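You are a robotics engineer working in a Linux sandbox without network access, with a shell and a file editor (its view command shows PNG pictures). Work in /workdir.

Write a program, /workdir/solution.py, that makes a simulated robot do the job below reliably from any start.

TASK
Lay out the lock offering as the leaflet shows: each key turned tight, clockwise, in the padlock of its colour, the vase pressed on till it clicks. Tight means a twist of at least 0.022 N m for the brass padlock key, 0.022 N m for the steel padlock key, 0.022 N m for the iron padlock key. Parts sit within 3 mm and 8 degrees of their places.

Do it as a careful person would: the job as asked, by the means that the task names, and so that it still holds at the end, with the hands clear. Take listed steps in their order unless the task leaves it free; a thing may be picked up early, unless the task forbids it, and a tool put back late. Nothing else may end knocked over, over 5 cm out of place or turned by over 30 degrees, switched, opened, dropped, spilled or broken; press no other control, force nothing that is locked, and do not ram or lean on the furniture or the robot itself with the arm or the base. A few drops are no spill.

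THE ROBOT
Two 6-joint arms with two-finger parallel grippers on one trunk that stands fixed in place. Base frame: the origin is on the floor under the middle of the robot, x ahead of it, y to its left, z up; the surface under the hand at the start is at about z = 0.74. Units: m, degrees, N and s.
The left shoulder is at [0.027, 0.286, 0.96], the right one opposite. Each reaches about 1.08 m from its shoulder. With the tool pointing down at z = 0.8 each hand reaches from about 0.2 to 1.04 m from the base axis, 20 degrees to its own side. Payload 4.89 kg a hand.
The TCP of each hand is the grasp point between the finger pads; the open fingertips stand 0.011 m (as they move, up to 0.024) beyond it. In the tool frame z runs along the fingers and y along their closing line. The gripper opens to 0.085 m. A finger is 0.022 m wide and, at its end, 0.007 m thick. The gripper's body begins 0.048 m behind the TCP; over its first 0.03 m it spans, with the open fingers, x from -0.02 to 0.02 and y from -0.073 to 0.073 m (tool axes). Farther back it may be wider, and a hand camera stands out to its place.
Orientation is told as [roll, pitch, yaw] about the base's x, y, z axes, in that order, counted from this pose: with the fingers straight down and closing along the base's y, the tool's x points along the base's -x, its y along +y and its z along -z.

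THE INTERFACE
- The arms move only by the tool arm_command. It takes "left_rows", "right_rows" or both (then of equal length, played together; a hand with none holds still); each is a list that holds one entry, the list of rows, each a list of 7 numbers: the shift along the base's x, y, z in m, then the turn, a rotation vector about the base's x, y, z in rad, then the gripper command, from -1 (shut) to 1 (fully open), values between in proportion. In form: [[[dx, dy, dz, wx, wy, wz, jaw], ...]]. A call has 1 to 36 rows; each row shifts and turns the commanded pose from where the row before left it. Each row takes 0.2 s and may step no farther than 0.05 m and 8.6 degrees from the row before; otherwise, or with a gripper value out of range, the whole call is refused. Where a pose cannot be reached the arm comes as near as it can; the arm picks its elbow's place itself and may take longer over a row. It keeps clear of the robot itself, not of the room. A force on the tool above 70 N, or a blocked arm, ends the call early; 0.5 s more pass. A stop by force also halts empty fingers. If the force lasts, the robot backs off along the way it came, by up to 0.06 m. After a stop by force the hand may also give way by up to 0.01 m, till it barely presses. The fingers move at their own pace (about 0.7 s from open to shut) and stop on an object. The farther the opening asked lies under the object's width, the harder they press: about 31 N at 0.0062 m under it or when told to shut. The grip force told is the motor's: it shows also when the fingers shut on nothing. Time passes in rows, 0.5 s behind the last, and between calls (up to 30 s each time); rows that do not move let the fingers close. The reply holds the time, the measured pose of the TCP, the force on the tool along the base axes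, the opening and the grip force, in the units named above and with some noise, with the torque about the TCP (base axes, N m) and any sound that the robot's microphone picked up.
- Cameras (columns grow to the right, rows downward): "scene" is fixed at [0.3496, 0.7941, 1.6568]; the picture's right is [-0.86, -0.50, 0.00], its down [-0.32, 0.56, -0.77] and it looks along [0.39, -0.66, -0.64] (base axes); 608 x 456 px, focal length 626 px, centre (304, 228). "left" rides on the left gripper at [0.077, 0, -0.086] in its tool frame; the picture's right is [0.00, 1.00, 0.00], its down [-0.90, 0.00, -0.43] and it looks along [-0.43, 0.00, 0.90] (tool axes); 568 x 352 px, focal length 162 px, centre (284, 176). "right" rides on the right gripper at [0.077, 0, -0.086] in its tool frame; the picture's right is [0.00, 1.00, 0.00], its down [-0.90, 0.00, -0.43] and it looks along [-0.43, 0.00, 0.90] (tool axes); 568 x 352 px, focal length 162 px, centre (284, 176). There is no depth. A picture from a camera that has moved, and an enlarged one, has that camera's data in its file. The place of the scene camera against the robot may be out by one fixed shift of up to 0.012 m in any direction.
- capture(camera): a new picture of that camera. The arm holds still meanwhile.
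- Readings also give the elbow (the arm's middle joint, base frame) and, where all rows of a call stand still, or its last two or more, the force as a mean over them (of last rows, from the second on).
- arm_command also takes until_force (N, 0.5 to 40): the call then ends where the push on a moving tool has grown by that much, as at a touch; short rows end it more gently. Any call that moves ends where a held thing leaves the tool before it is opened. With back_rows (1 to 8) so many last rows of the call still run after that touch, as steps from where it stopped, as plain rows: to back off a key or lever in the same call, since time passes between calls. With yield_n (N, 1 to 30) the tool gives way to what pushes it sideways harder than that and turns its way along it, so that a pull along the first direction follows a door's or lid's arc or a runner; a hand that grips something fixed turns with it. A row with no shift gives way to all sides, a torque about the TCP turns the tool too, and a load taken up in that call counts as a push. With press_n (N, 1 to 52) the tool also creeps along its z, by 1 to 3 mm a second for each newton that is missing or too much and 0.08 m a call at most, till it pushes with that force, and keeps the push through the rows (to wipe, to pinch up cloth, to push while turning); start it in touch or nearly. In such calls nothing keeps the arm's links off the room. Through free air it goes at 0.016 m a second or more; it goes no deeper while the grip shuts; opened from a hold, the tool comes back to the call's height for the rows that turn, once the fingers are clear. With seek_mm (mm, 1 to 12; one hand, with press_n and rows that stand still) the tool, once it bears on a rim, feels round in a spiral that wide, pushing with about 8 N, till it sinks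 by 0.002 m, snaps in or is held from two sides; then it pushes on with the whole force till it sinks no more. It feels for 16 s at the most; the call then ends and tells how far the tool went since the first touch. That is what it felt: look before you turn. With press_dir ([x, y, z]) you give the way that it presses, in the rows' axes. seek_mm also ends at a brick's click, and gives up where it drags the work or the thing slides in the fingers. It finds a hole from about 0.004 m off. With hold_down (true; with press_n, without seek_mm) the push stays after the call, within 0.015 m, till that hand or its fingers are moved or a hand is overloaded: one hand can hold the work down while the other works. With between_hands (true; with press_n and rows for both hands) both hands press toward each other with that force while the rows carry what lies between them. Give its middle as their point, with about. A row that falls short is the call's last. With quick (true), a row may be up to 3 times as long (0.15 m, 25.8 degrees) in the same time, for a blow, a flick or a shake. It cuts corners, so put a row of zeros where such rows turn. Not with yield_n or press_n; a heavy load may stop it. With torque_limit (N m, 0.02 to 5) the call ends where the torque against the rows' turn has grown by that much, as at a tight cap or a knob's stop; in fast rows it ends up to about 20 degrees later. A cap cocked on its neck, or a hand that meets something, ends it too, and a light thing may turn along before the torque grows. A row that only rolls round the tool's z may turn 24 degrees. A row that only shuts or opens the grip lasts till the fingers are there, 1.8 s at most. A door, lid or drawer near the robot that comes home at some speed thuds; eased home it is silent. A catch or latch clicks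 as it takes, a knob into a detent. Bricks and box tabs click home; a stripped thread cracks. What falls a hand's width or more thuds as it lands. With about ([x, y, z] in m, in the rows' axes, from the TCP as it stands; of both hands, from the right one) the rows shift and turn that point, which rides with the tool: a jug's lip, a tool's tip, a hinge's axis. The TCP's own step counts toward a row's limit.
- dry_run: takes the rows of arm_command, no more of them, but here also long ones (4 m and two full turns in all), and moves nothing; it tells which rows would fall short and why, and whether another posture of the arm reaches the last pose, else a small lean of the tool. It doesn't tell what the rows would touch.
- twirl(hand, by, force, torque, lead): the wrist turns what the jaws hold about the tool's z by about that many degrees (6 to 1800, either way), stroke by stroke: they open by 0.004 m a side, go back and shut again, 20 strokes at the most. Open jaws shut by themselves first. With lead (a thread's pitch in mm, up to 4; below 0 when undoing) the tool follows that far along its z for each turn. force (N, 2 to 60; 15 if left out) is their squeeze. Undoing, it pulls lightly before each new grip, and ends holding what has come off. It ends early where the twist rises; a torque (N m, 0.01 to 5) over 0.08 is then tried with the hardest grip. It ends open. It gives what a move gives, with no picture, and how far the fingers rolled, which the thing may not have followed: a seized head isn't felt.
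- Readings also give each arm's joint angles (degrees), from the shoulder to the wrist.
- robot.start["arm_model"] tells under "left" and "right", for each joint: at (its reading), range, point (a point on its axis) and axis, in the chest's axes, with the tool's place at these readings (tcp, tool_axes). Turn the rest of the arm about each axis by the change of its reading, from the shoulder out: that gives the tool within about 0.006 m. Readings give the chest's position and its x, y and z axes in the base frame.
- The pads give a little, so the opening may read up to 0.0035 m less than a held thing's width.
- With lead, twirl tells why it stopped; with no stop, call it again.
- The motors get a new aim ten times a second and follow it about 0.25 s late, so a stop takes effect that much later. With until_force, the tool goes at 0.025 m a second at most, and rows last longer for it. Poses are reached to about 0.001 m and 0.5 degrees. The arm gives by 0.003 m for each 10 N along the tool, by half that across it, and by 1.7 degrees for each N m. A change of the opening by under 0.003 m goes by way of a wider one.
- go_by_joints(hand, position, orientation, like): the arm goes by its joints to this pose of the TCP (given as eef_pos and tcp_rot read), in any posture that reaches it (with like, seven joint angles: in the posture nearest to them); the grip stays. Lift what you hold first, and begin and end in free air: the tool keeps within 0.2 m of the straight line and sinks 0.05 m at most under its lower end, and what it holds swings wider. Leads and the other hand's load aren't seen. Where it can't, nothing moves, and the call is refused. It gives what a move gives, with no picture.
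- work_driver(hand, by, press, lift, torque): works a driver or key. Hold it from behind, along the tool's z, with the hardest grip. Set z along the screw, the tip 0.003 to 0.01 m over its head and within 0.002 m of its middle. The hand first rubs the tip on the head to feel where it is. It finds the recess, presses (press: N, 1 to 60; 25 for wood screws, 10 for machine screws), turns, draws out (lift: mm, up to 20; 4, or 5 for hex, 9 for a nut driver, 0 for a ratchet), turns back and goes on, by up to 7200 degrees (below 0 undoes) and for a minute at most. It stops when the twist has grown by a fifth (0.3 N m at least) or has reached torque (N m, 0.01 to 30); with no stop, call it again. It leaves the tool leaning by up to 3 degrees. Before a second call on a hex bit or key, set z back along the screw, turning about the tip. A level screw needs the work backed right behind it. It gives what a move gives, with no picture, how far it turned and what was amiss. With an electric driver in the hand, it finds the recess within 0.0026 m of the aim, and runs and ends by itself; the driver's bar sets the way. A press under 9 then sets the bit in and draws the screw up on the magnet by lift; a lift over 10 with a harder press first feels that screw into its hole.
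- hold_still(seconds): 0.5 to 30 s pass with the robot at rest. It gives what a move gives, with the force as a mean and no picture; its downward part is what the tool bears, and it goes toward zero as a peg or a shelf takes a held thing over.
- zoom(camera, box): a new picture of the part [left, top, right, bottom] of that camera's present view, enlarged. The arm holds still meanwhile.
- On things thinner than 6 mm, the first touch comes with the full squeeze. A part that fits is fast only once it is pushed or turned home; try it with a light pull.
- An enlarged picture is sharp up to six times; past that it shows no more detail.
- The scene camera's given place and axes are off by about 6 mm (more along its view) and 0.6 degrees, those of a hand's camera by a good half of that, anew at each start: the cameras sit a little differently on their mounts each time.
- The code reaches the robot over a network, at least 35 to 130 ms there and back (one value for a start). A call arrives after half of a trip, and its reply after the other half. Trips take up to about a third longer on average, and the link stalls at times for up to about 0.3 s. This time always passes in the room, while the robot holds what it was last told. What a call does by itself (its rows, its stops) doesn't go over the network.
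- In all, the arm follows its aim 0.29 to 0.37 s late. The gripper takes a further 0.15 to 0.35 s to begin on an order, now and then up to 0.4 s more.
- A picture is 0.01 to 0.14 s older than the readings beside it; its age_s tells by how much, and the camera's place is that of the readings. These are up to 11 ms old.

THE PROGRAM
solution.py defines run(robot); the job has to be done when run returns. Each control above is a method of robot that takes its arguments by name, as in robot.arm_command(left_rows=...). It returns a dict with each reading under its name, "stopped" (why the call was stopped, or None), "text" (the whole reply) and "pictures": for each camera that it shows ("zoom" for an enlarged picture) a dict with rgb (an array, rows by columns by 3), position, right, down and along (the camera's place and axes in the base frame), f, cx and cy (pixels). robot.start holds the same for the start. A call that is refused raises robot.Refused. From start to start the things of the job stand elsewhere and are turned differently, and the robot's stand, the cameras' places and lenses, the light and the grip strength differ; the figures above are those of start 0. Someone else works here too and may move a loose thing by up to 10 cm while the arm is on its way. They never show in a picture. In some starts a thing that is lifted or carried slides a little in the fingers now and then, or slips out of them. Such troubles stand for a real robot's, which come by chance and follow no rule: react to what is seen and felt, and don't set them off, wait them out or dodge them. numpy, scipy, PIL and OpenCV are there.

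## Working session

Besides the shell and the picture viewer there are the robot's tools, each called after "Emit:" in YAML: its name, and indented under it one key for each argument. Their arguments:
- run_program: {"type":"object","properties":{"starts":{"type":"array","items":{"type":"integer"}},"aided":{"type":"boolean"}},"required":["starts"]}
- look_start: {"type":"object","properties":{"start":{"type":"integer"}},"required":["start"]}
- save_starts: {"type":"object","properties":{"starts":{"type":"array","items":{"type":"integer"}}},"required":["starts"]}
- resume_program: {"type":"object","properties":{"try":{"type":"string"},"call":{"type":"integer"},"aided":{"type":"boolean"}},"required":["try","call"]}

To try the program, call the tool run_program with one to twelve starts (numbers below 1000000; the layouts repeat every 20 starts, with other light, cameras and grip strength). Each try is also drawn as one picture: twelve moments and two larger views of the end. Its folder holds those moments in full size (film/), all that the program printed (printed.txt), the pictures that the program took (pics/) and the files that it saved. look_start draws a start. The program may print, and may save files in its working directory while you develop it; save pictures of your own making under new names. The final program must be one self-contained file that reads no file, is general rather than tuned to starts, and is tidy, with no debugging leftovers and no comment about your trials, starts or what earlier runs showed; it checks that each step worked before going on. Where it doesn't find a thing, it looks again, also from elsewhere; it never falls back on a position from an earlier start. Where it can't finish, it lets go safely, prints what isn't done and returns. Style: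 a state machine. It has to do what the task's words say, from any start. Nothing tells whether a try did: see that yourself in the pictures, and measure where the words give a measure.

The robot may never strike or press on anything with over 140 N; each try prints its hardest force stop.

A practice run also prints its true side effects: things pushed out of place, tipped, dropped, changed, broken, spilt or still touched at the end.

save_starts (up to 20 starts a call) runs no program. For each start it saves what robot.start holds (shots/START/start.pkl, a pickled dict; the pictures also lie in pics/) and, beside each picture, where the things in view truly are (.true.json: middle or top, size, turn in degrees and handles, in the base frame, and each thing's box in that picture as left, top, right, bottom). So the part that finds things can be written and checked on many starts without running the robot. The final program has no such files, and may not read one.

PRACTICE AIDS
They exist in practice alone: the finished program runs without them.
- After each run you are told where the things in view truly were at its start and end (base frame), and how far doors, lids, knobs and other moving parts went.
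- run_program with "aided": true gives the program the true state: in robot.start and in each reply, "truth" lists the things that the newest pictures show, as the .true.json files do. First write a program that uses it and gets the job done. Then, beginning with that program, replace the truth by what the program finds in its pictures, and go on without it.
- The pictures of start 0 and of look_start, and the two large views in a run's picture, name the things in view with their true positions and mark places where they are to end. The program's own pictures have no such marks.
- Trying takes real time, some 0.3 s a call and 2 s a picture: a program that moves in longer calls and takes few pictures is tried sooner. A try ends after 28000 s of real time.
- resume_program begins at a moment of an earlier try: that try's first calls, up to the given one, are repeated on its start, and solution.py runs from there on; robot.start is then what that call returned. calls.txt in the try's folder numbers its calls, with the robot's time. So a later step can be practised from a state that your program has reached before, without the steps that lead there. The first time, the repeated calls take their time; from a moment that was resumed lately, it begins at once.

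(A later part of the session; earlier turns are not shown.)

```bash
cd /workdir; ls; ls src dev; wc -l src/*
```

```text
dev
pics
runs
shots
solution.py
src
start0
v
dev:
base0.py
base1.py
build.sh
cal0.py
collect.py
dm.py
ds.py
hg.py
lib.py
meas.py
meas2.py
mont.py
opt.py
ortho0.py
t1.py
t2.py
t3.py
t4.py
x9.npy

src:
a_geom.py
b_shapes.py
c_arm.py
d_view.py
e_world.py
  301 src/a_geom.py
  107 src/b_shapes.py
  170 src/c_arm.py
  238 src/d_view.py
  196 src/e_world.py
 1012 total
```

```bash
cd /workdir; cat src/a_geom.py src/b_shapes.py
```

```text
"""Lay out the lock offering: three padlocks, their keys, three cups, the vase and the rose.

Lengths are in millimetres, angles in degrees, and poses are 4x4 matrices in the base frame.
The hand cameras find things by fitting the outlines of simple solid models to their pictures;
the same models keep the hands clear of them.
"""
import itertools
from dataclasses import dataclass, field
from enum import Enum, auto
from functools import lru_cache

import cv2
import numpy as np
from scipy.optimize import linear_sum_assignment
from scipy.spatial.transform import Rotation

# --------------------------------------------------------------------------- geometry

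X, Y, Z = np.eye(3)
IDENTITY = np.eye(4)


def shift(x=0.0, y=0.0, z=0.0):
    pose = np.eye(4)
    pose[:3, 3] = x, y, z
    return pose


def turn(axis, degrees=1.0):
    """Rotation about an axis through the origin, by its length times the angle."""
    pose = np.eye(4)
    pose[:3, :3] = cv2.Rodrigues(np.radians(degrees) * np.asarray(axis, float))[0]
    return pose


def turn_about(point, axis, degrees=1.0):
    return shift(*point) @ turn(axis, degrees) @ shift(*-np.asarray(point))


def carry(pose, points):
    return np.asarray(points) @ pose[:3, :3].T + pose[:3, 3]


def inverse(pose):
    return np.linalg.inv(pose)


def unit(vectors):
    return vectors / (np.linalg.norm(vectors, axis=-1, keepdims=True) + 1e-12)


def wrap(degrees, period=360.0):
    return (degrees + period / 2) % period - period / 2


def angle_between(a, b):
    return np.degrees(np.arccos(np.clip(np.sum(unit(a) * unit(b), axis=-1), -1, 1)))


def yaw_of(pose):
    return np.degrees(np.arctan2(pose[1, 0] - pose[0, 1], pose[0, 0] + pose[1, 1]))


def tilt_of(pose):
    return angle_between(pose[..., :3, 2], Z)


def rotation_between(a, b):
    """Rotation vector, in degrees and base axes, that takes pose a to pose b."""
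    return Rotation.from_matrix(b[:3, :3] @ a[:3, :3].T).as_rotvec(degrees=True)


def gap_between(a, b):
    return np.linalg.norm(a[:3, 3] - b[:3, 3])


def ring(radius, height, spacing=2.0, centre=(0.0, 0.0)):
    """Closed polyline round a level circle."""
    phi = np.linspace(0, 2 * np.pi, max(12, int(2 * np.pi * radius / spacing)) + 1)
    return np.c_[centre[0] + radius * np.cos(phi), centre[1] + radius * np.sin(phi),
                 np.full_like(phi, height)]


def edge_rows(points, tangents, weights):
    """Edge samples as rows of point, tangent and weight."""
    return np.c_[points, unit(tangents), np.broadcast_to(weights, len(points))]


def circle_edges(radius, height, weight, spacing=2.0, centre=(0.0, 0.0)):
    points = ring(radius, height, spacing, centre)[:-1]
    return edge_rows(points, np.cross(Z, points - [*centre, 0]), weight)


def line_edges(start, end, weight, spacing=2.0):
    start, end = np.array(start, float), np.array(end, float)
    count = max(1, round(np.linalg.norm(end - start) / spacing))
    along = (np.arange(count)[:, None] + 0.5) / count
    return edge_rows(start + along * (end - start), np.tile(end - start, (count, 1)), weight)


def carry_edges(pose, edges):
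    return np.c_[carry(pose, edges[:, :3]), edges[:, 3:6] @ pose[:3, :3].T, edges[:, 6]]


NO_EDGES = np.zeros((0, 7))


class Solid:
    """A piece of a shape. It tells the distance to it and the edges that an eye sees on it."""

    def __init__(self, frame, low, high):
        self.frame, self.unframe = frame, inverse(frame)
        self.low, self.high = np.array(low, float), np.array(high, float)

    def distance(self, points):
        return self.local_distance(carry(self.unframe, points))

    def edges(self, eye):
        return carry_edges(self.frame, self.local_edges(carry(self.unframe, eye)))

    def corners(self):
        return carry(self.frame, list(itertools.product(*zip(self.low, self.high))))

    def skin(self):
        """Points whose hull is the solid's."""
        return self.corners()

    def hides(self, points, eye):
        """Which points it hides from the eye."""
        start = carry(self.unframe, points)
        ray = carry(self.unframe, eye) - start + 1e-9
        a, b = (self.low - start) / ray, (self.high - start) / ray
        enter = np.minimum(a, b).max(axis=1).clip(0)
        leave = np.maximum(a, b).min(axis=1).clip(None, 1)
        hidden = leave > enter
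        if hidden.any():
            steps = np.linspace(0.01, 0.99, 16)
            along = enter[hidden, None] + (leave - enter)[hidden, None] * steps
            probes = start[hidden, None] + along[..., None] * ray[hidden, None]
            hidden[hidden] = (self.local_distance(probes) < -0.2).any(axis=1)
        return hidden


class Lathe(Solid):
    """A solid of revolution. Its outline runs from the bottom round the outside to the top,
    in points of radius, height and the weight of the crease that shows there."""
    CELL, BORDER = 0.2, 16.0

    def __init__(self, outline, frame=IDENTITY, limb=1.0, spacing=2.0):
        outline = np.array(outline, float)
        widest, bottom, top = outline[:, 0].max(), outline[:, 1].min(), outline[:, 1].max()
        super().__init__(frame, (-widest, -widest, bottom), (widest, widest, top))
        self.origin = np.array([0.0, bottom - self.BORDER])
        self.extent = np.array([widest, top + self.BORDER - bottom]) + self.BORDER
        self.grid = self.distance_grid(outline[:, :2])
        self.creases = np.vstack([NO_EDGES] + [circle_edges(r, z, weight, spacing)
                                               for r, z, weight in outline if weight])
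        self.flanks = np.vstack([NO_EDGES] + [
            line_edges((a[0], 0, a[1]), (b[0], 0, b[1]), limb, spacing)
            for a, b in zip(outline, outline[1:]) if limb and b[1] - a[1] > 1.2])
        bends = [np.zeros((0, 11))]
        for a, b, c in zip(outline, outline[1:], outline[2:]):
            before, after = (b - a)[:2], (c - b)[:2]
            if limb and not b[2] and before[0] * after[1] > before[1] * after[0]:
                edges = circle_edges(b[0], b[1], limb, spacing)
                bends.append(np.c_[edges, np.tile([*before, *after], (len(edges), 1))])
        self.bends, self.outline = np.vstack(bends), outline

    def skin(self):
        return carry(self.frame, np.vstack([ring(r, z, r / 3) for r, z, _ in self.outline if r]))

    def distance_grid(self, outline):
        r, z = np.meshgrid(*[np.arange(0, e + self.CELL, self.CELL) for e in self.extent],
                           indexing='ij')
        cells = np.stack([r + 1e-6, z + 1e-6], -1) + self.origin
        nearest, inside = np.full(r.shape, np.inf), np.zeros(r.shape, bool)
        for a, b in zip(outline, outline[1:]):
            along = np.clip((cells - a) @ (b - a) / ((b - a) @ (b - a)), 0, 1)
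            foot = a + along[..., None] * (b - a)
            nearest = np.minimum(nearest, np.linalg.norm(cells - foot, axis=-1))
            if a[1] != b[1]:
                share = (cells[..., 1] - a[1]) / (b[1] - a[1])
                inside ^= (share >= 0) & (share < 1) & (cells[..., 0] < a[0] + share * (b - a)[0])
        return np.where(inside, -nearest, nearest)

    def local_distance(self, points):
        r, z = np.hypot(points[..., 0], points[..., 1]), points[..., 2] - self.origin[1]
        near_r, near_z = np.minimum(r, self.extent[0]), np.clip(z, 0, self.extent[1])
        cells = np.rint(near_r / self.CELL).astype(int), np.rint(near_z / self.CELL).astype(int)
        return self.grid[cells] + 0.7 * np.hypot(r - near_r, z - near_z)

    def local_edges(self, eye):
        sight = eye - self.bends[:, :3]
        outward = sight[:, 0] * self.bends[:, 4] - sight[:, 1] * self.bends[:, 3]
        facing = self.bends[:, [8, 10]] * outward[:, None] - self.bends[:, [7, 9]] * sight[:, 2:]
        edges = [self.creases, self.bends[facing.prod(axis=1) < 0, :7]]
        r, _, z, dr, _, dz, weight = self.flanks.T
        cosine = (r + dr / dz * (eye[2] - z)) / (np.hypot(eye[0], eye[1]) + 1e-9)
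        for side in (-1, 1):
            phi = np.arctan2(eye[1], eye[0]) + side * np.arccos(np.clip(cosine, -1, 1))
            c, s = np.cos(phi), np.sin(phi)
            edges.append(np.c_[r * c, r * s, z, dr * c, dr * s, dz, weight][np.abs(cosine) < 1])
        return np.vstack(edges)


class Block(Solid):
    """A box; the weights are those of its top, upright and bottom edges."""

    def __init__(self, low, high, weights=(0, 0, 0), frame=IDENTITY, spacing=2.0):
        super().__init__(frame, low, high)
        edges = [NO_EDGES]
        for a, b in itertools.combinations(itertools.product(*zip(low, high)), 2):
            weight = weights[1 if a[2] != b[2] else 0 if a[2] == high[2] else 2]
            if weight and np.count_nonzero(np.subtract(a, b)) == 1:
                edges.append(line_edges(a, b, weight, spacing))
        self.creases = np.vstack(edges)

    def local_distance(self, points):
        out = np.maximum(self.low - points, points - self.high)
        return np.linalg.norm(out.clip(0), axis=-1) + out.max(axis=-1).clip(None, 0)

    def local_edges(self, eye):
        return self.creases


class Hoop(Solid):
    """A round wire bent to a U: legs along x from start to the bend's centre at the origin."""

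    def __init__(self, start, bend, wire, frame, weight):
        out = bend + wire
        super().__init__(frame, (start, -out, -wire), (out, out, wire))
        self.start, self.bend, self.wire = start, bend, wire
        arc = circle_edges(bend, 0, weight)
        self.spine = np.vstack([arc[arc[:, 0] > 0]] + [
            line_edges((start, y, 0), (0, y, 0), weight) for y in (-bend, bend)])

    def skin(self):
        return carry(self.frame, np.vstack([self.spine[::2, :3] + side * self.wire * axis
                                            for axis in (X, Y, Z) for side in (-1, 1)]))

    def local_distance(self, points):
        x, y, z = np.moveaxis(points, -1, 0)
        across = np.hypot(x.clip(0), y) - self.bend
        return np.sqrt(across ** 2 + z ** 2 + (self.start - x).clip(0) ** 2) - self.wire

    def local_edges(self, eye):
        aside = self.wire * unit(np.cross(self.spine[:, 3:6], eye - self.spine[:, :3]))
        return np.vstack([np.c_[self.spine[:, :3] + side * aside, self.spine[:, 3:]]
                          for side in (-1, 1)])


class Shape:
    """Solids with marks on their surface. The patch shows the shape's colour, it looks the same
    in symmetry turns about z, it may rest at the tilts in rests, and tints picks its colours out."""

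    def __init__(self, name, solids, marks=(), patch=None, symmetry=1, rests=(0,), tints=None):
        self.name, self.solids, self.patch = name, solids, patch
        self.symmetry, self.rests, self.tints = symmetry, rests, tints
        self.marks = np.vstack([NO_EDGES, *marks])
        corners = np.vstack([solid.corners() for solid in solids])
        self.low, self.high = corners.min(axis=0), corners.max(axis=0)
        self.middle = (self.low + self.high) / 2
        self.skin = np.vstack([solid.skin() for solid in solids])

    def distance(self, points):
        return np.min([solid.distance(points) for solid in self.solids], axis=0)

    def hides(self, points, eye):
        return np.any([solid.hides(points, eye) for solid in self.solids], axis=0)

    def edges(self, eye):
        """The edge samples that the eye sees, both in the shape's own frame."""
        edges = np.vstack([self.marks] + [solid.edges(eye) for solid in self.solids])
        return edges[~self.hides(edges[:, :3], eye)]


@dataclass(eq=False)
class Body:
    """A shape at a pose."""
    shape: Shape
    pose: np.ndarray

    @property
    def middle(self):
        return carry(self.pose, self.shape.middle)

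    @property
    def skin(self):
        return carry(self.pose, self.shape.skin)

    def distance(self, points):
        return self.shape.distance(carry(inverse(self.pose), points))

    def hides(self, points, eye):
        back = inverse(self.pose)
        return self.shape.hides(carry(back, points), carry(back, eye))

    def edges(self, eye):
        return carry_edges(self.pose, self.shape.edges(carry(inverse(self.pose), eye)))


# --------------------------------------------------------------------------- the things

TABLE_LEVEL = 740.0
BOARD_HALF, BOARD_HEIGHT = np.array([128.0, 268.0]), 9.0
DISH_FLOOR, DISH_FLOOR_RADIUS, DISH_RADIUS = 18.2, 85.5, 112.5
PADLOCK_HEIGHT, KEY_DEPTH, BOW_HEIGHT = 18.0, 12.3, 34.0
VASE_SEAT, ROSE_SEAT = 22.2, 18.7
RACK_SLOTS = [shift(92, -195 + 45 * slot, BOARD_HEIGHT + 3) @ turn(Z, 90) for slot in (-1, 0, 1)]

METALS = ('brass', 'steel', 'iron')
FILLS = ('kumkum', 'turmeric', 'rice')
# The leaflet's plan of the dish: each seat's distance from the middle and its bearing.
SEATS = {'brass': (47, 0), 'steel': (47, 120), 'iron': (47, 240),
         'kumkum': (63, 60), 'turmeric': (63, 300), 'rice': (63, 180)}


def seat_frame(colour):
    distance, bearing = SEATS[colour]
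    return turn(Z, bearing) @ shift(distance, 0, DISH_FLOOR)


def patch_of(radii, height, frame=IDENTITY):
    return carry(frame, np.vstack([ring(radius, height)[:-1] for radius in radii]))


def dish_shape():
    bowl = [(0, 0, 0), (70, 0, 0), (70, 14, 0), (88, 14, 0), (DISH_RADIUS, 38.5, 0),
            (DISH_RADIUS, 40, 0), (110.5, 41, 0), (108, 40, 0), (DISH_FLOOR_RADIUS, DISH_FLOOR, 0.5),
            (0, DISH_FLOOR, 0)]
    boss = [(0, 0, 0), (11.1, 0, 0), (11.1, 3.8, 1), (4, 3.8, 0), (4, 12, 0), (3, 13, 0), (0, 13, 0)]
    peg = [(0, 0, 0), (3.7, 0, 0), (3.7, 11.5, 0), (2.2, 13, 0), (0, 13, 0)]
    solids, marks = [Lathe(bowl, limb=0.5, spacing=5), Lathe(boss, shift(z=DISH_FLOOR))], []
    for colour in SEATS:
        frame = seat_frame(colour)
        disc, inner, outer, top = (14.9, 21.6, 23.4, 4.8) if colour in METALS else (8.9, 14.5, 16.5, 5.8)
        solids.append(Lathe([(inner - 1, 0, 0), (outer, 0, 0), (outer, top, 0.4), (inner, top, 0.4),
                             (inner - 1, 0, 0)], frame, limb=0))
        marks.append(carry_edges(frame, circle_edges(disc, 0, 2.0)))
        if colour in METALS:
            solids.append(Lathe(peg, frame @ shift(26.5), limb=0.5))
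    return Shape('dish', solids, marks)


def board_shape():
    felt = Block((*-BOARD_HALF, 0), (*BOARD_HALF, BOARD_HEIGHT), (1, 0, 0), spacing=8)
    rack = Block((78, -261, BOARD_HEIGHT), (106, -129, 25.3), (1, 0.5, 0.5), spacing=3)
    stand = Lathe([(0, 0, 0), (15, 0, 0.6), (15, 19.6, 1), (4, 19.6, 1), (3, 5, 0), (0, 5, 0)],
                  shift(-85, -232, BOARD_HEIGHT))
    return Shape('board', [felt, rack, stand])


def padlock_shapes():
    """The padlock, and its round body alone for finding it before its shackle's way is known."""
    top = PADLOCK_HEIGHT
    body = Lathe([(0, 0, 0), (18.7, 0, 0), (20, 1.3, 0), (20, top - 1.2, 1), (18.8, top, 0.4),
                  (0, top, 0)])
    shackle = Hoop(-13.0, 9.9, 2.8, shift(25.1, 0, 9.6), 0.8)
    hole = circle_edges(4.2, top, 1.0, 1.2)
    marks = [hole[np.abs(hole[:, 1]) > 3]]
    for a, b in itertools.product((-1, 1), repeat=2):
        marks.append(line_edges((3.5 * a, 2.6 * b, top), (8.3 * a, 2.6 * b, top), 0.8, 1.2))
        marks.append(line_edges((8.6 * a, 0, top), (8.6 * a, 2.4 * b, top), 0.8, 1.2))
    patch = patch_of((11.5, 16), top)
    return (Shape('padlock', [body, shackle], marks, patch, rests=(0, 20)),
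            Shape('padlock', [body], [hole], patch, symmetry=24, rests=(0, 20)))


def key_shape():
    face = shift(z=BOW_HEIGHT) @ turn(X, 90)
    bow = Lathe([(0, -1.9, 0), (12.25, -1.9, 1), (12.25, 1.9, 1), (0, 1.9, 0)], face)
    shaft = Lathe([(0, 0, 0), (1.8, 0, 0), (2.7, 1, 0), (2.7, 14.6, 0), (4, 15.3, 0), (4, 16.5, 0),
                   (2.7, 17.2, 0), (2.7, 23, 0), (0, 23, 0)], spacing=1.2)
    bit = Block((-7.2, -1, 1), (7.2, 1, 6), (0.6, 0.6, 0.6), spacing=1.2)
    marks = [carry_edges(face, circle_edges(3.55, side, 1.0, centre=(0, 5.5))) for side in (-1.9, 1.9)]
    rim = patch_of((12.3,), 0, face)
    patch = np.vstack([rim[rim[:, 2] > BOW_HEIGHT], patch_of((7,), 2, face), patch_of((7,), -2, face)])
    return Shape('key', [bow, shaft, bit], marks, patch, symmetry=2, rests=(90,))


def rose_tints(rgb):
    """A picture in which only pink petals and a green stem stand out."""
    red, green, blue = np.moveaxis(cv2.GaussianBlur(rgb, (0, 0), 1.0), -1, 0)
    light = red + green + blue + 15
    pink = (np.minimum(red, blue) - green) / light - 0.05
    leafy = (green - np.maximum(red, blue)) / light - 0.03
    return np.dstack([np.clip(tint / 0.05 + 0.5, 0, 1) * 60 for tint in (pink, leafy, leafy)])


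DISH, BOARD, KEY = dish_shape(), board_shape(), key_shape()
PADLOCK, PADLOCK_BODY = padlock_shapes()
CUP = Shape('cup', [Lathe([(0, 0, 0), (11.9, 0, 0), (13, 1.1, 0), (13, 19.5, 0), (15.05, 24, 1),
                           (13.5, 24, 1), (7.5, 26.2, 0), (0, 27, 0)])],
            patch=patch_of((3, 6.5, 10), 26.8), symmetry=24, rests=(0, 85))
VASE = Shape('vase', [Lathe([(0, 0, 0), (11, 0, 0.6), (11, 9.7, 1), (8, 12.6, 0.3), (10.1, 18, 0),
                             (10.8, 23, 0), (9.1, 29, 0), (7.1, 33.5, 0), (7.1, 37, 0), (9.55, 41, 1.5),
                             (5.7, 41, 1), (3.15, 38.3, 1), (3.15, 19, 0), (0, 19, 0)])],
             patch=patch_of((7.6,), 41), symmetry=24, rests=(0, 91))
ROSE = Shape('rose', [Lathe([(0, 0, 0), (1.5, 0, 0), (2.5, 1.2, 0), (2.5, 24, 0), (6, 29, 0), (0, 29, 0)],
                            limb=2.0, spacing=1.2),
                      Lathe([(0, 28, 0), (6, 29, 0), (13, 33, 0), (17.6, 41, 0), (17.6, 44, 0),
                             (14, 49.5, 0), (7, 52.5, 0), (0, 53, 0)], limb=0.5)],
             symmetry=24, rests=(0, 65, 90, 135, 180), tints=rose_tints)
LEAFLET = Shape('leaflet', [Block((0, -210, 0), (3, 210, 308), (1, 1, 1), turn(Y, 31), spacing=8),
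                            Block((5, -210, 0), (193, 210, 3)), Block((150, -210, 0), (193, 210, 240))])
WALL = Shape('wall', [Block((0, -2000, -500), (500, 2000, 2000))])
```

```bash
cd /workdir; cat src/c_arm.py src/d_view.py
```

```text
# --------------------------------------------------------------------------- the arms

SIDES = {'left': 1, 'right': -1}
DOWN = np.diag([-1.0, 1.0, -1.0, 1.0])
FULL_OPENING = 85.0
SHOULDER = np.array([60.0, 420.0, 960.0])
WRIST_ASIDE, WRIST_LINK, TOOL_LENGTH = 134.0, 100.0, 242.0
STRETCH_LIMIT, ROLL_LIMIT = 808.0, 170.0
CAMERA_MOUNT = shift(77, 0, -86) @ turn(Y, -25.49) @ turn(Z, 90)


def tool_turn(yaw, lean=0.0):
    """The tool pointing down, leaning away from its camera's side, then turned about z."""
    return turn(Z, yaw) @ turn(Y, -lean) @ DOWN


def posture(side, poses):
    """For tool poses: the arm's stretch, its last joint's roll, its heading and its wrist joints."""
    sign = SIDES[side]
    shoulder = SHOULDER * [1, sign, 1]
    along, behind = poses[..., :3, 2], -poses[..., :3, 0]
    wrist = poses[..., :3, 3] - TOOL_LENGTH * along - shoulder
    radius = np.hypot(wrist[..., 0], wrist[..., 1]).clip(WRIST_ASIDE + 1)
    heading = np.arctan2(wrist[..., 1], wrist[..., 0]) + np.arcsin(sign * WRIST_ASIDE / radius)
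    ahead = np.stack([np.cos(heading), np.sin(heading), 0 * heading], -1)
    link = unit(np.cross(along, np.cross(Z, ahead)))
    inner = wrist - WRIST_LINK * link
    stretch = np.hypot(np.sum(inner * ahead, -1), inner[..., 2])
    roll = np.arctan2(-np.sum(np.cross(link, behind) * along, -1), np.sum(link * behind, -1))
    joints = np.stack([wrist, inner, inner + sign * WRIST_ASIDE * np.cross(Z, ahead)], -2)
    return stretch, np.degrees(roll), np.degrees(heading), joints + shoulder


def reaches(side, poses):
    stretch, roll, _, _ = posture(side, poses)
    return (stretch < STRETCH_LIMIT) & (stretch > 170) & (np.abs(roll) < ROLL_LIMIT)


def fingertip(opening):
    """How far the fingertips stand beyond the TCP."""
    return 24.3 - 57 + np.sqrt(57 ** 2 - (opening / 2 - 5) ** 2)


@lru_cache(maxsize=None)
def hand_shape(opening):
    """The parts of the gripper that its own camera may look at."""
    half, tip = opening / 2, fingertip(opening)
    boxes = [(11.5, half, half + 7.5, tip - 38, tip + 0.5), (9, half + 7, half + 14, tip - 45, tip - 6),
             (19, half - 2, half + 34, tip - 60, tip - 36), (21, 0, 75, -100, -50)]
    return Shape('hand', [Block((-x, min(s * a, s * b), back), (x, max(s * a, s * b), front))
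                          for x, a, b, back, front in boxes for s in (-1, 1)])


@lru_cache(maxsize=None)
def hand_balls(opening):
    """The gripper as balls (x, y, z, radius) in the tool frame, with room to spare far back."""
    half, tip = opening / 2, fingertip(opening)
    balls = []
    for s in (-1, 1):
        for x in (-11, -5.5, 0, 5.5, 11):
            balls += [(x, s * (half + y), tip, 0) for y in (0, 3.5, 7)]
        for x, back in itertools.product((-7.5, 0, 7.5), (4, 10, 16, 22, 28, 34)):
            balls.append((x, s * (half + 3.5), tip - back, 3.7))
        for x, back in itertools.product((-4, 4), (11, 18, 25, 32, 39)):
            balls.append((x, s * (half + 9.5), tip - back, 4.5))
        for x, y in itertools.product((-10, 0, 10), (7, 15, 24)):
            balls.append((x, s * (half + y), tip - 49, 10))
        for x, y in itertools.product((-10, 10), (0, 10, 20, 30)):
            balls.append((x, s * max(0, half + 22 - 1.6 * y), -68, 16))
        balls += [(0, s * 52, -85, 24), (-42, s * 14, -96, 19), (-42, s * 14, -112, 19)]
    balls += [(0, 0, z, 44) for z in (-105, -135, -165)]
    balls += [(85, 0, -100, 27), (62, 0, -118, 16), (0, 0, -200, 55)]
    return np.array(balls, float)


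def split_turn(pose):
    """A tool orientation as the tilt that follows a yaw."""
    axis = np.cross(-Z, pose[:3, 2])
    tilt = unit(axis) * angle_between(-Z, pose[:3, 2])
    return tilt, yaw_of(turn(-tilt) @ pose @ DOWN)


def straight_way(side, start, end, step, twist=8.0):
    """Poses on the straight way, turning the way round that the last joint allows."""
    (tilt0, yaw0), (tilt1, yaw1) = split_turn(start), split_turn(end)
    _, roll, heading, _ = posture(side, np.array([start, end]))
    swing = roll[1] + heading[1] - roll[0] - heading[0]
    swing += wrap(yaw1 - yaw0 - swing)
    count = max(1, int(np.ceil(max(gap_between(start, end) / step,
                                   np.hypot(swing, np.linalg.norm(tilt1 - tilt0)) / twist))))
    return [shift(*start[:3, 3] + s * (end - start)[:3, 3]) @ turn(tilt0 + s * (tilt1 - tilt0))
            @ turn(Z, yaw0 + s * swing) @ DOWN for s in np.arange(1, count + 1) / count]


def camera_pose(picture):
    pose = shift(*1000 * np.asarray(picture['position'], float))
    axes = np.array([picture['right'], picture['down'], picture['along']], float).T
    pose[:3, :3] = Rotation.from_matrix(axes).as_matrix()
    return pose


class Arm:
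    """One arm with its gripper and its camera."""

    def __init__(self, robot, side):
        self.robot, self.side = robot, side
        self.read(robot.start)
        self.opening = FULL_OPENING
        self.mount_error = IDENTITY
        picture = robot.start['pictures'][side]
        self.focal, self.size = picture['f'], np.array(picture['rgb'].shape[1::-1])
        self.picture_offset = (camera_pose(picture) - self.pose @ CAMERA_MOUNT)[:3, 3]

    def read(self, reply):
        self.reply = reply
        self.pose = shift(*1000 * np.array(reply[self.side + '_eef_pos']))
        self.pose[:3, :3] = Rotation.from_euler(
            'xyz', reply[self.side + '_tcp_rot'], degrees=True).as_matrix() @ DOWN[:3, :3]
        self.width = 1000 * reply[self.side + '_grip_width']
        self.force = np.array(reply[self.side + '_contact_force'])
        self.torque = np.array(reply[self.side + '_torque'])

    def follow(self, poses, rest=2, **options):
        """Run through the poses; returns why the arm stopped early, or None."""
        jaw = float(np.clip(2 * self.opening / FULL_OPENING - 1, -1, 1))
        rows = [[*(b - a)[:3, 3] / 1000, *np.radians(rotation_between(a, b)), jaw]
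                for a, b in zip([self.pose, *poses], poses)] + [[0] * 6 + [jaw]] * rest
        for first in range(0, len(rows), 36):
            batch = [np.array(rows[first:first + 36], float).tolist()]
            self.read(self.robot.arm_command(**{self.side + '_rows': batch}, **options))
            if self.reply['stopped']:
                break
        return self.reply['stopped']

    def move(self, pose, step=40.0, **options):
        return self.follow(straight_way(self.side, self.pose, pose, step), **options)

    def settle(self, pose, within=0.4):
        """Trim what a move has left over."""
        for _ in range(4):
            slant = np.linalg.norm(rotation_between(self.pose, pose))
            if (gap_between(self.pose, pose) < within and slant < 0.6) or self.move(pose):
                break

    def grip(self, opening):
        self.opening = opening
        self.follow([], rest=1)

    def look(self, point, span):
        """An enlarged view of the field, span wide, round a point; None if it is out of sight."""
        seen = carry(inverse(self.pose @ CAMERA_MOUNT), point)
        if seen[2] < 20:
            return None
        middle = self.size / 2 + self.focal * seen[:2] / seen[2]
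        half = self.focal * span * np.linalg.norm(seen) / seen[2] ** 2 / 2
        half = np.clip(half / self.size[1], 1 / 12, 1 / 2) * self.size
        middle = np.clip(middle, half, self.size - half)
        return self.zoom(np.r_[middle - half, middle + half])

    def zoom(self, box):
        reply = self.robot.zoom(camera=self.side, box=[int(round(edge)) for edge in box])
        return self.view_of(reply['pictures']['zoom'])

    def capture(self):
        return self.view_of(self.robot.capture(camera=self.side)['pictures'][self.side])

    def view_of(self, picture):
        return View(picture, shift(*-self.picture_offset) @ camera_pose(picture), self)


# --------------------------------------------------------------------------- pictures

def sample(image, pixels):
    """Bilinear samples of an image at pixel places of shape (rows, columns, 2)."""
    return cv2.remap(image, pixels.astype(np.float32), None, cv2.INTER_LINEAR,
                     borderMode=cv2.BORDER_REPLICATE)


def edge_field(rgb, blur=0.8):
    """Per pixel: the three entries of the colour gradient's tensor, and the brightness."""
    smooth = cv2.GaussianBlur(rgb, (0, 0), blur)
    du, dv = (cv2.Scharr(smooth, -1, *order, scale=1 / 32) for order in ((1, 0), (0, 1)))
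    light = np.sqrt((cv2.GaussianBlur(rgb, (0, 0), 2.0) ** 2).sum(axis=-1)) + 30
    return np.dstack([(du * du).sum(axis=-1), (du * dv).sum(axis=-1), (dv * dv).sum(axis=-1), light])


def slope_across(field, nu, nv):
    """The colour gradient along a normal; it fades for edges that run another way."""
    uu, uv, vv = field[..., 0], field[..., 1], field[..., 2]
    across = nu * nu * uu + 2 * nu * nv * uv + nv * nv * vv
    return np.sqrt((across - 4 * (uu + vv - across)).clip(0))


def edge_strength(slope, light):
    contrast = slope / light
    return contrast ** 2 / (contrast ** 2 + 0.018 ** 2)


class View:
    """A picture from a hand camera, with what may stand in the way in it."""

    def __init__(self, picture, nominal, arm):
        self.rgb = np.asarray(picture['rgb'], np.float32)
        self.size = np.array(self.rgb.shape[1::-1])
        self.focal, self.centre = picture['f'], np.array([picture['cx'], picture['cy']]) - 0.5
        self.nominal, self.arm = nominal, arm
        self.tool = nominal @ inverse(CAMERA_MOUNT)
        self.screens = [Body(hand_shape(round(arm.width)), self.tool)]
        self.pictures, self.fields = {None: self.rgb}, {}

    def picture(self, tints=None):
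        if tints not in self.pictures:
            self.pictures[tints] = tints(self.rgb)
        return self.pictures[tints]

    def field(self, tints=None):
        if tints not in self.fields:
            self.fields[tints] = edge_field(self.picture(tints))
        return self.fields[tints]

    @property
    def pose(self):
        return self.nominal @ self.arm.mount_error

    @property
    def eye(self):
        return self.pose[:3, 3]

    def project(self, points):
        pose = self.pose
        seen = (points - pose[:3, 3]) @ pose[:3, :3]
        return self.centre + self.focal * seen[..., :2] / seen[..., 2:].clip(1e-3)

    def pixel_size(self, point):
        return (point - self.eye) @ self.pose[:3, 2] / self.focal

    def on_level(self, pixels, height):
        """Where the rays through the pixels meet a level plane."""
        rays = np.insert((pixels - self.centre) / self.focal, 2, 1, axis=-1) @ self.pose[:3, :3].T
        return self.eye + rays * (height - self.eye[2]) / rays[..., 2:].clip(None, -1e-3)

    def shows(self, points, others=(), border=2):
        pixels = self.project(points)
        shown = np.all((pixels > border) & (pixels < self.size - 1 - border), axis=-1)
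        for body in (*self.screens, *others):
            if shown.any():
                shown[shown] = ~body.hides(points[shown], self.eye)
        return shown

    def outline(self, body, others=()):
        """A body's edge samples in sight, with their pixels, their normals in the picture, the
        directions in space that these stand for, and the pixels to a millimetre along them."""
        edges = body.edges(self.eye)
        edges = edges[self.shows(edges[:, :3], others)]
        points, tangents = edges[:, :3], edges[:, 3:6]
        pixels = self.project(points)
        normals = unit(self.project(points + 0.1 * tangents) - pixels)[:, ::-1] * [-1, 1]
        aside = np.cross(tangents, unit(points - self.eye))
        weights = edges[:, 6] * np.linalg.norm(aside, axis=1)
        aside = unit(aside)
        scale = np.sum((self.project(points + 0.1 * aside) - pixels) * normals, axis=1) / 0.1
        return points, weights, pixels, normals, aside * np.sign(scale)[:, None], np.abs(scale)

    def edges_near(self, pixels, normals, reach, tints):
        """Offsets and strengths of the picture's edges along each normal."""
        steps = np.arange(-reach - 1, reach + 2)
        field = sample(self.field(tints), pixels[:, None] + steps[:, None] * normals[:, None])
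        slope = slope_across(field, normals[:, :1], normals[:, 1:])
        before, here, after = slope[:, :-2], slope[:, 1:-1], slope[:, 2:]
        peak = (here > before) & (here >= after)
        bend = np.where(peak, 2 * here - before - after, np.inf)
        return (steps[1:-1] + 0.5 * (after - before) / bend,
                peak * edge_strength(here, field[:, 1:-1, 3]))

    def colours(self, points):
        return sample(self.rgb, self.project(points)[None])[0]

    def overhead(self, centre, reach, cell, tints=None):
        """The picture as it lies on the level plane through centre: x to the right, y downward."""
        count = int(reach / cell)
        steps = np.arange(-count, count + 1) * cell
        points = centre + np.dstack([*np.meshgrid(steps, steps), np.zeros((len(steps),) * 2)])
        blur = max(0.3, 0.45 * cell / self.pixel_size(centre))
        return sample(cv2.GaussianBlur(self.picture(tints), (0, 0), blur), self.project(points)), points

    def cover(self, solids, grow):
        """Mask of the pixels that posed solids cover, grown by so many pixels."""
        mask = np.zeros(self.rgb.shape[:2], np.uint8)
        for pose, solid in solids:
            pixels = self.project(carry(pose, solid.skin())).clip(-2e4, 2e4)
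            cv2.fillConvexPoly(mask, cv2.convexHull(np.rint(pixels).astype(np.int32)), 1)
        return cv2.dilate(mask, np.ones((3, 3), np.uint8), iterations=grow) > 0


# --------------------------------------------------------------------------- fitting shapes

FREE = (30, 30, 10, 25, 25, 45)     # how far a fit may go: along x, y, z and about x, y, z
LEVEL = (30, 30, 0.3, 0.3, 0.3, 45)
MOUNT_SPREAD = (2.5, 2.5, 6, 0.3, 0.3, 0.3)
COARSE, FINE = (2.5, 1.6, 1.0, 0.5, 0.3, 0.2), (1.2, 0.6, 0.3, 0.2)


def nudged(pose, step, about):
    return shift(*step[:3]) @ turn_about(about, step[3:]) @ pose


def matches(body, view, others, tolerance):
    """Edge samples of a body with the picture's edges that may belong to them, in millimetres."""
    points, weights, pixels, normals, aside, scale = view.outline(body, others)
    if len(points) < 8:
        return None
    width = max(tolerance * (2.5 if body.shape.tints else 1), 0.7 / np.median(scale))
    offsets, strengths = view.edges_near(pixels, normals, int(2.5 * width * np.median(scale)) + 1,
                                         body.shape.tints)
    return points, weights, aside, offsets / scale[:, None], strengths, width


def effects(points, aside, about, axes):
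    """How far small shifts and turns in the given axes move edge samples sideways."""
    return np.c_[aside @ axes, np.radians(np.cross(points - about, aside)) @ axes]


def fit(body, views, spread=FREE, others=(), tolerances=FINE, axes=np.eye(3), calibrate=False):
    """Move a body till its edges lie on those of the pictures.
    With calibrate, the camera's place on the hand is found along with it."""
    stiffness = 1 / np.square(np.r_[spread, MOUNT_SPREAD if calibrate else ()])
    body, gone = Body(body.shape, body.pose), np.zeros(len(stiffness))
    for tolerance in tolerances:
        middle, terms = body.middle, []
        for view in views:
            match = matches(body, view, others, tolerance)
            if match:
                points, weights, aside, *edges = match
                effect = effects(points, aside, middle, axes)
                if calibrate:
                    effect = np.c_[effect, -effects(points, aside, view.eye, view.pose[:3, :3])]
                terms.append((effect, weights, *edges))
        step = np.zeros(len(stiffness))
        for _ in range(8):
            normal, pull = np.diag(stiffness), -stiffness * gone
            for effect, weights, offsets, strengths, width in terms:
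                misses = (offsets - (effect @ step)[:, None]) / width
                belief = strengths * np.exp(-0.5 * misses ** 2)
                belief *= (weights / (belief.sum(axis=1) + 0.3) / (2 * width) ** 2)[:, None]
                normal += effect.T @ (effect * belief.sum(axis=1, keepdims=True))
                pull += effect.T @ (belief * offsets).sum(axis=1)
            step = np.linalg.solve(normal, pull)
        gone += step
        body.pose = nudged(body.pose, np.r_[axes @ step[:3], axes @ step[3:6]], middle)
        if calibrate:
            arm = views[0].arm
            arm.mount_error = arm.mount_error @ nudged(IDENTITY, step[6:], np.zeros(3))
    return body


def support(body, views, others=(), tolerance=0.35):
    """The share of a body's edges in sight that the pictures bear out."""
    found = total = 0.0
    for view in views:
        match = matches(body, view, others, tolerance)
        if match:
            _, weights, _, offsets, strengths, width = match
            found += weights @ (strengths * np.exp(-0.5 * (offsets / width) ** 2)).max(axis=1)
            total += weights.sum()
    return found / max(total, 20.0)


def best_fit(bodies, views, spread=FREE, others=(), **options):
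    """The best of the fits from several first guesses, and its support."""
    fits = [fit(body, views, spread, others, **options) for body in bodies]
    scores = [support(body, views, others) for body in fits]
    return fits[int(np.argmax(scores))], max(scores)


def scan(view, bodies, reach, cell):
    """Slide each body up to reach over its level; gives the bodies at their best places, best first."""
    ways = 12
    centre = np.mean([body.middle for body in bodies], axis=0)
    outlines = []
    for body in bodies:
        edges = body.edges(view.eye)
        edges = edges[::len(edges) // 120 + 1]
        places, ahead = (view.on_level(view.project(edges[:, :3] + s * edges[:, 3:6]), centre[2])[:, :2]
                         for s in (0, 0.1))
        way = np.arctan2(*(ahead - places).T[::-1]) / np.pi + 0.5
        outlines.append((np.rint((places - centre[:2]) / cell).astype(int),
                         np.rint(way * ways).astype(int) % ways, edges[:, 6]))
    room, span = max(np.abs(cells).max() for cells, _, _ in outlines), int(reach / cell)
    picture, points = view.overhead(centre, (room + span + 0.5) * cell, cell, bodies[0].shape.tints)
    field = edge_field(picture, 0.6)
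    pixels = view.project(points)
    inside = np.all((pixels > 1) & (pixels < view.size - 2), axis=-1)
    maps = np.array([cv2.dilate(inside * edge_strength(
        slope_across(field, np.cos(angle), np.sin(angle)), 1.5 * field[..., 3]), np.ones((3, 3)))
        for angle in np.arange(ways) * np.pi / ways], np.float32)
    windows = np.lib.stride_tricks.sliding_window_view(
        maps - 0.7 * maps.mean(axis=0), (2 * span + 1,) * 2, axis=(1, 2))
    found = []
    for body, (cells, way, weights) in zip(bodies, outlines):
        scores = np.tensordot((weights / weights.sum()).astype(np.float32),
                              windows[way, room + cells[:, 1], room + cells[:, 0]], 1)
        scores = cv2.GaussianBlur(scores, (3, 3), 0)
        row, column = np.unravel_index(np.argmax(scores), scores.shape)
        moved = shift((column - span) * cell, (row - span) * cell) @ body.pose
        found.append((scores.max(), Body(body.shape, moved)))
    return [body for _, body in sorted(found, key=lambda entry: -entry[0])]
```

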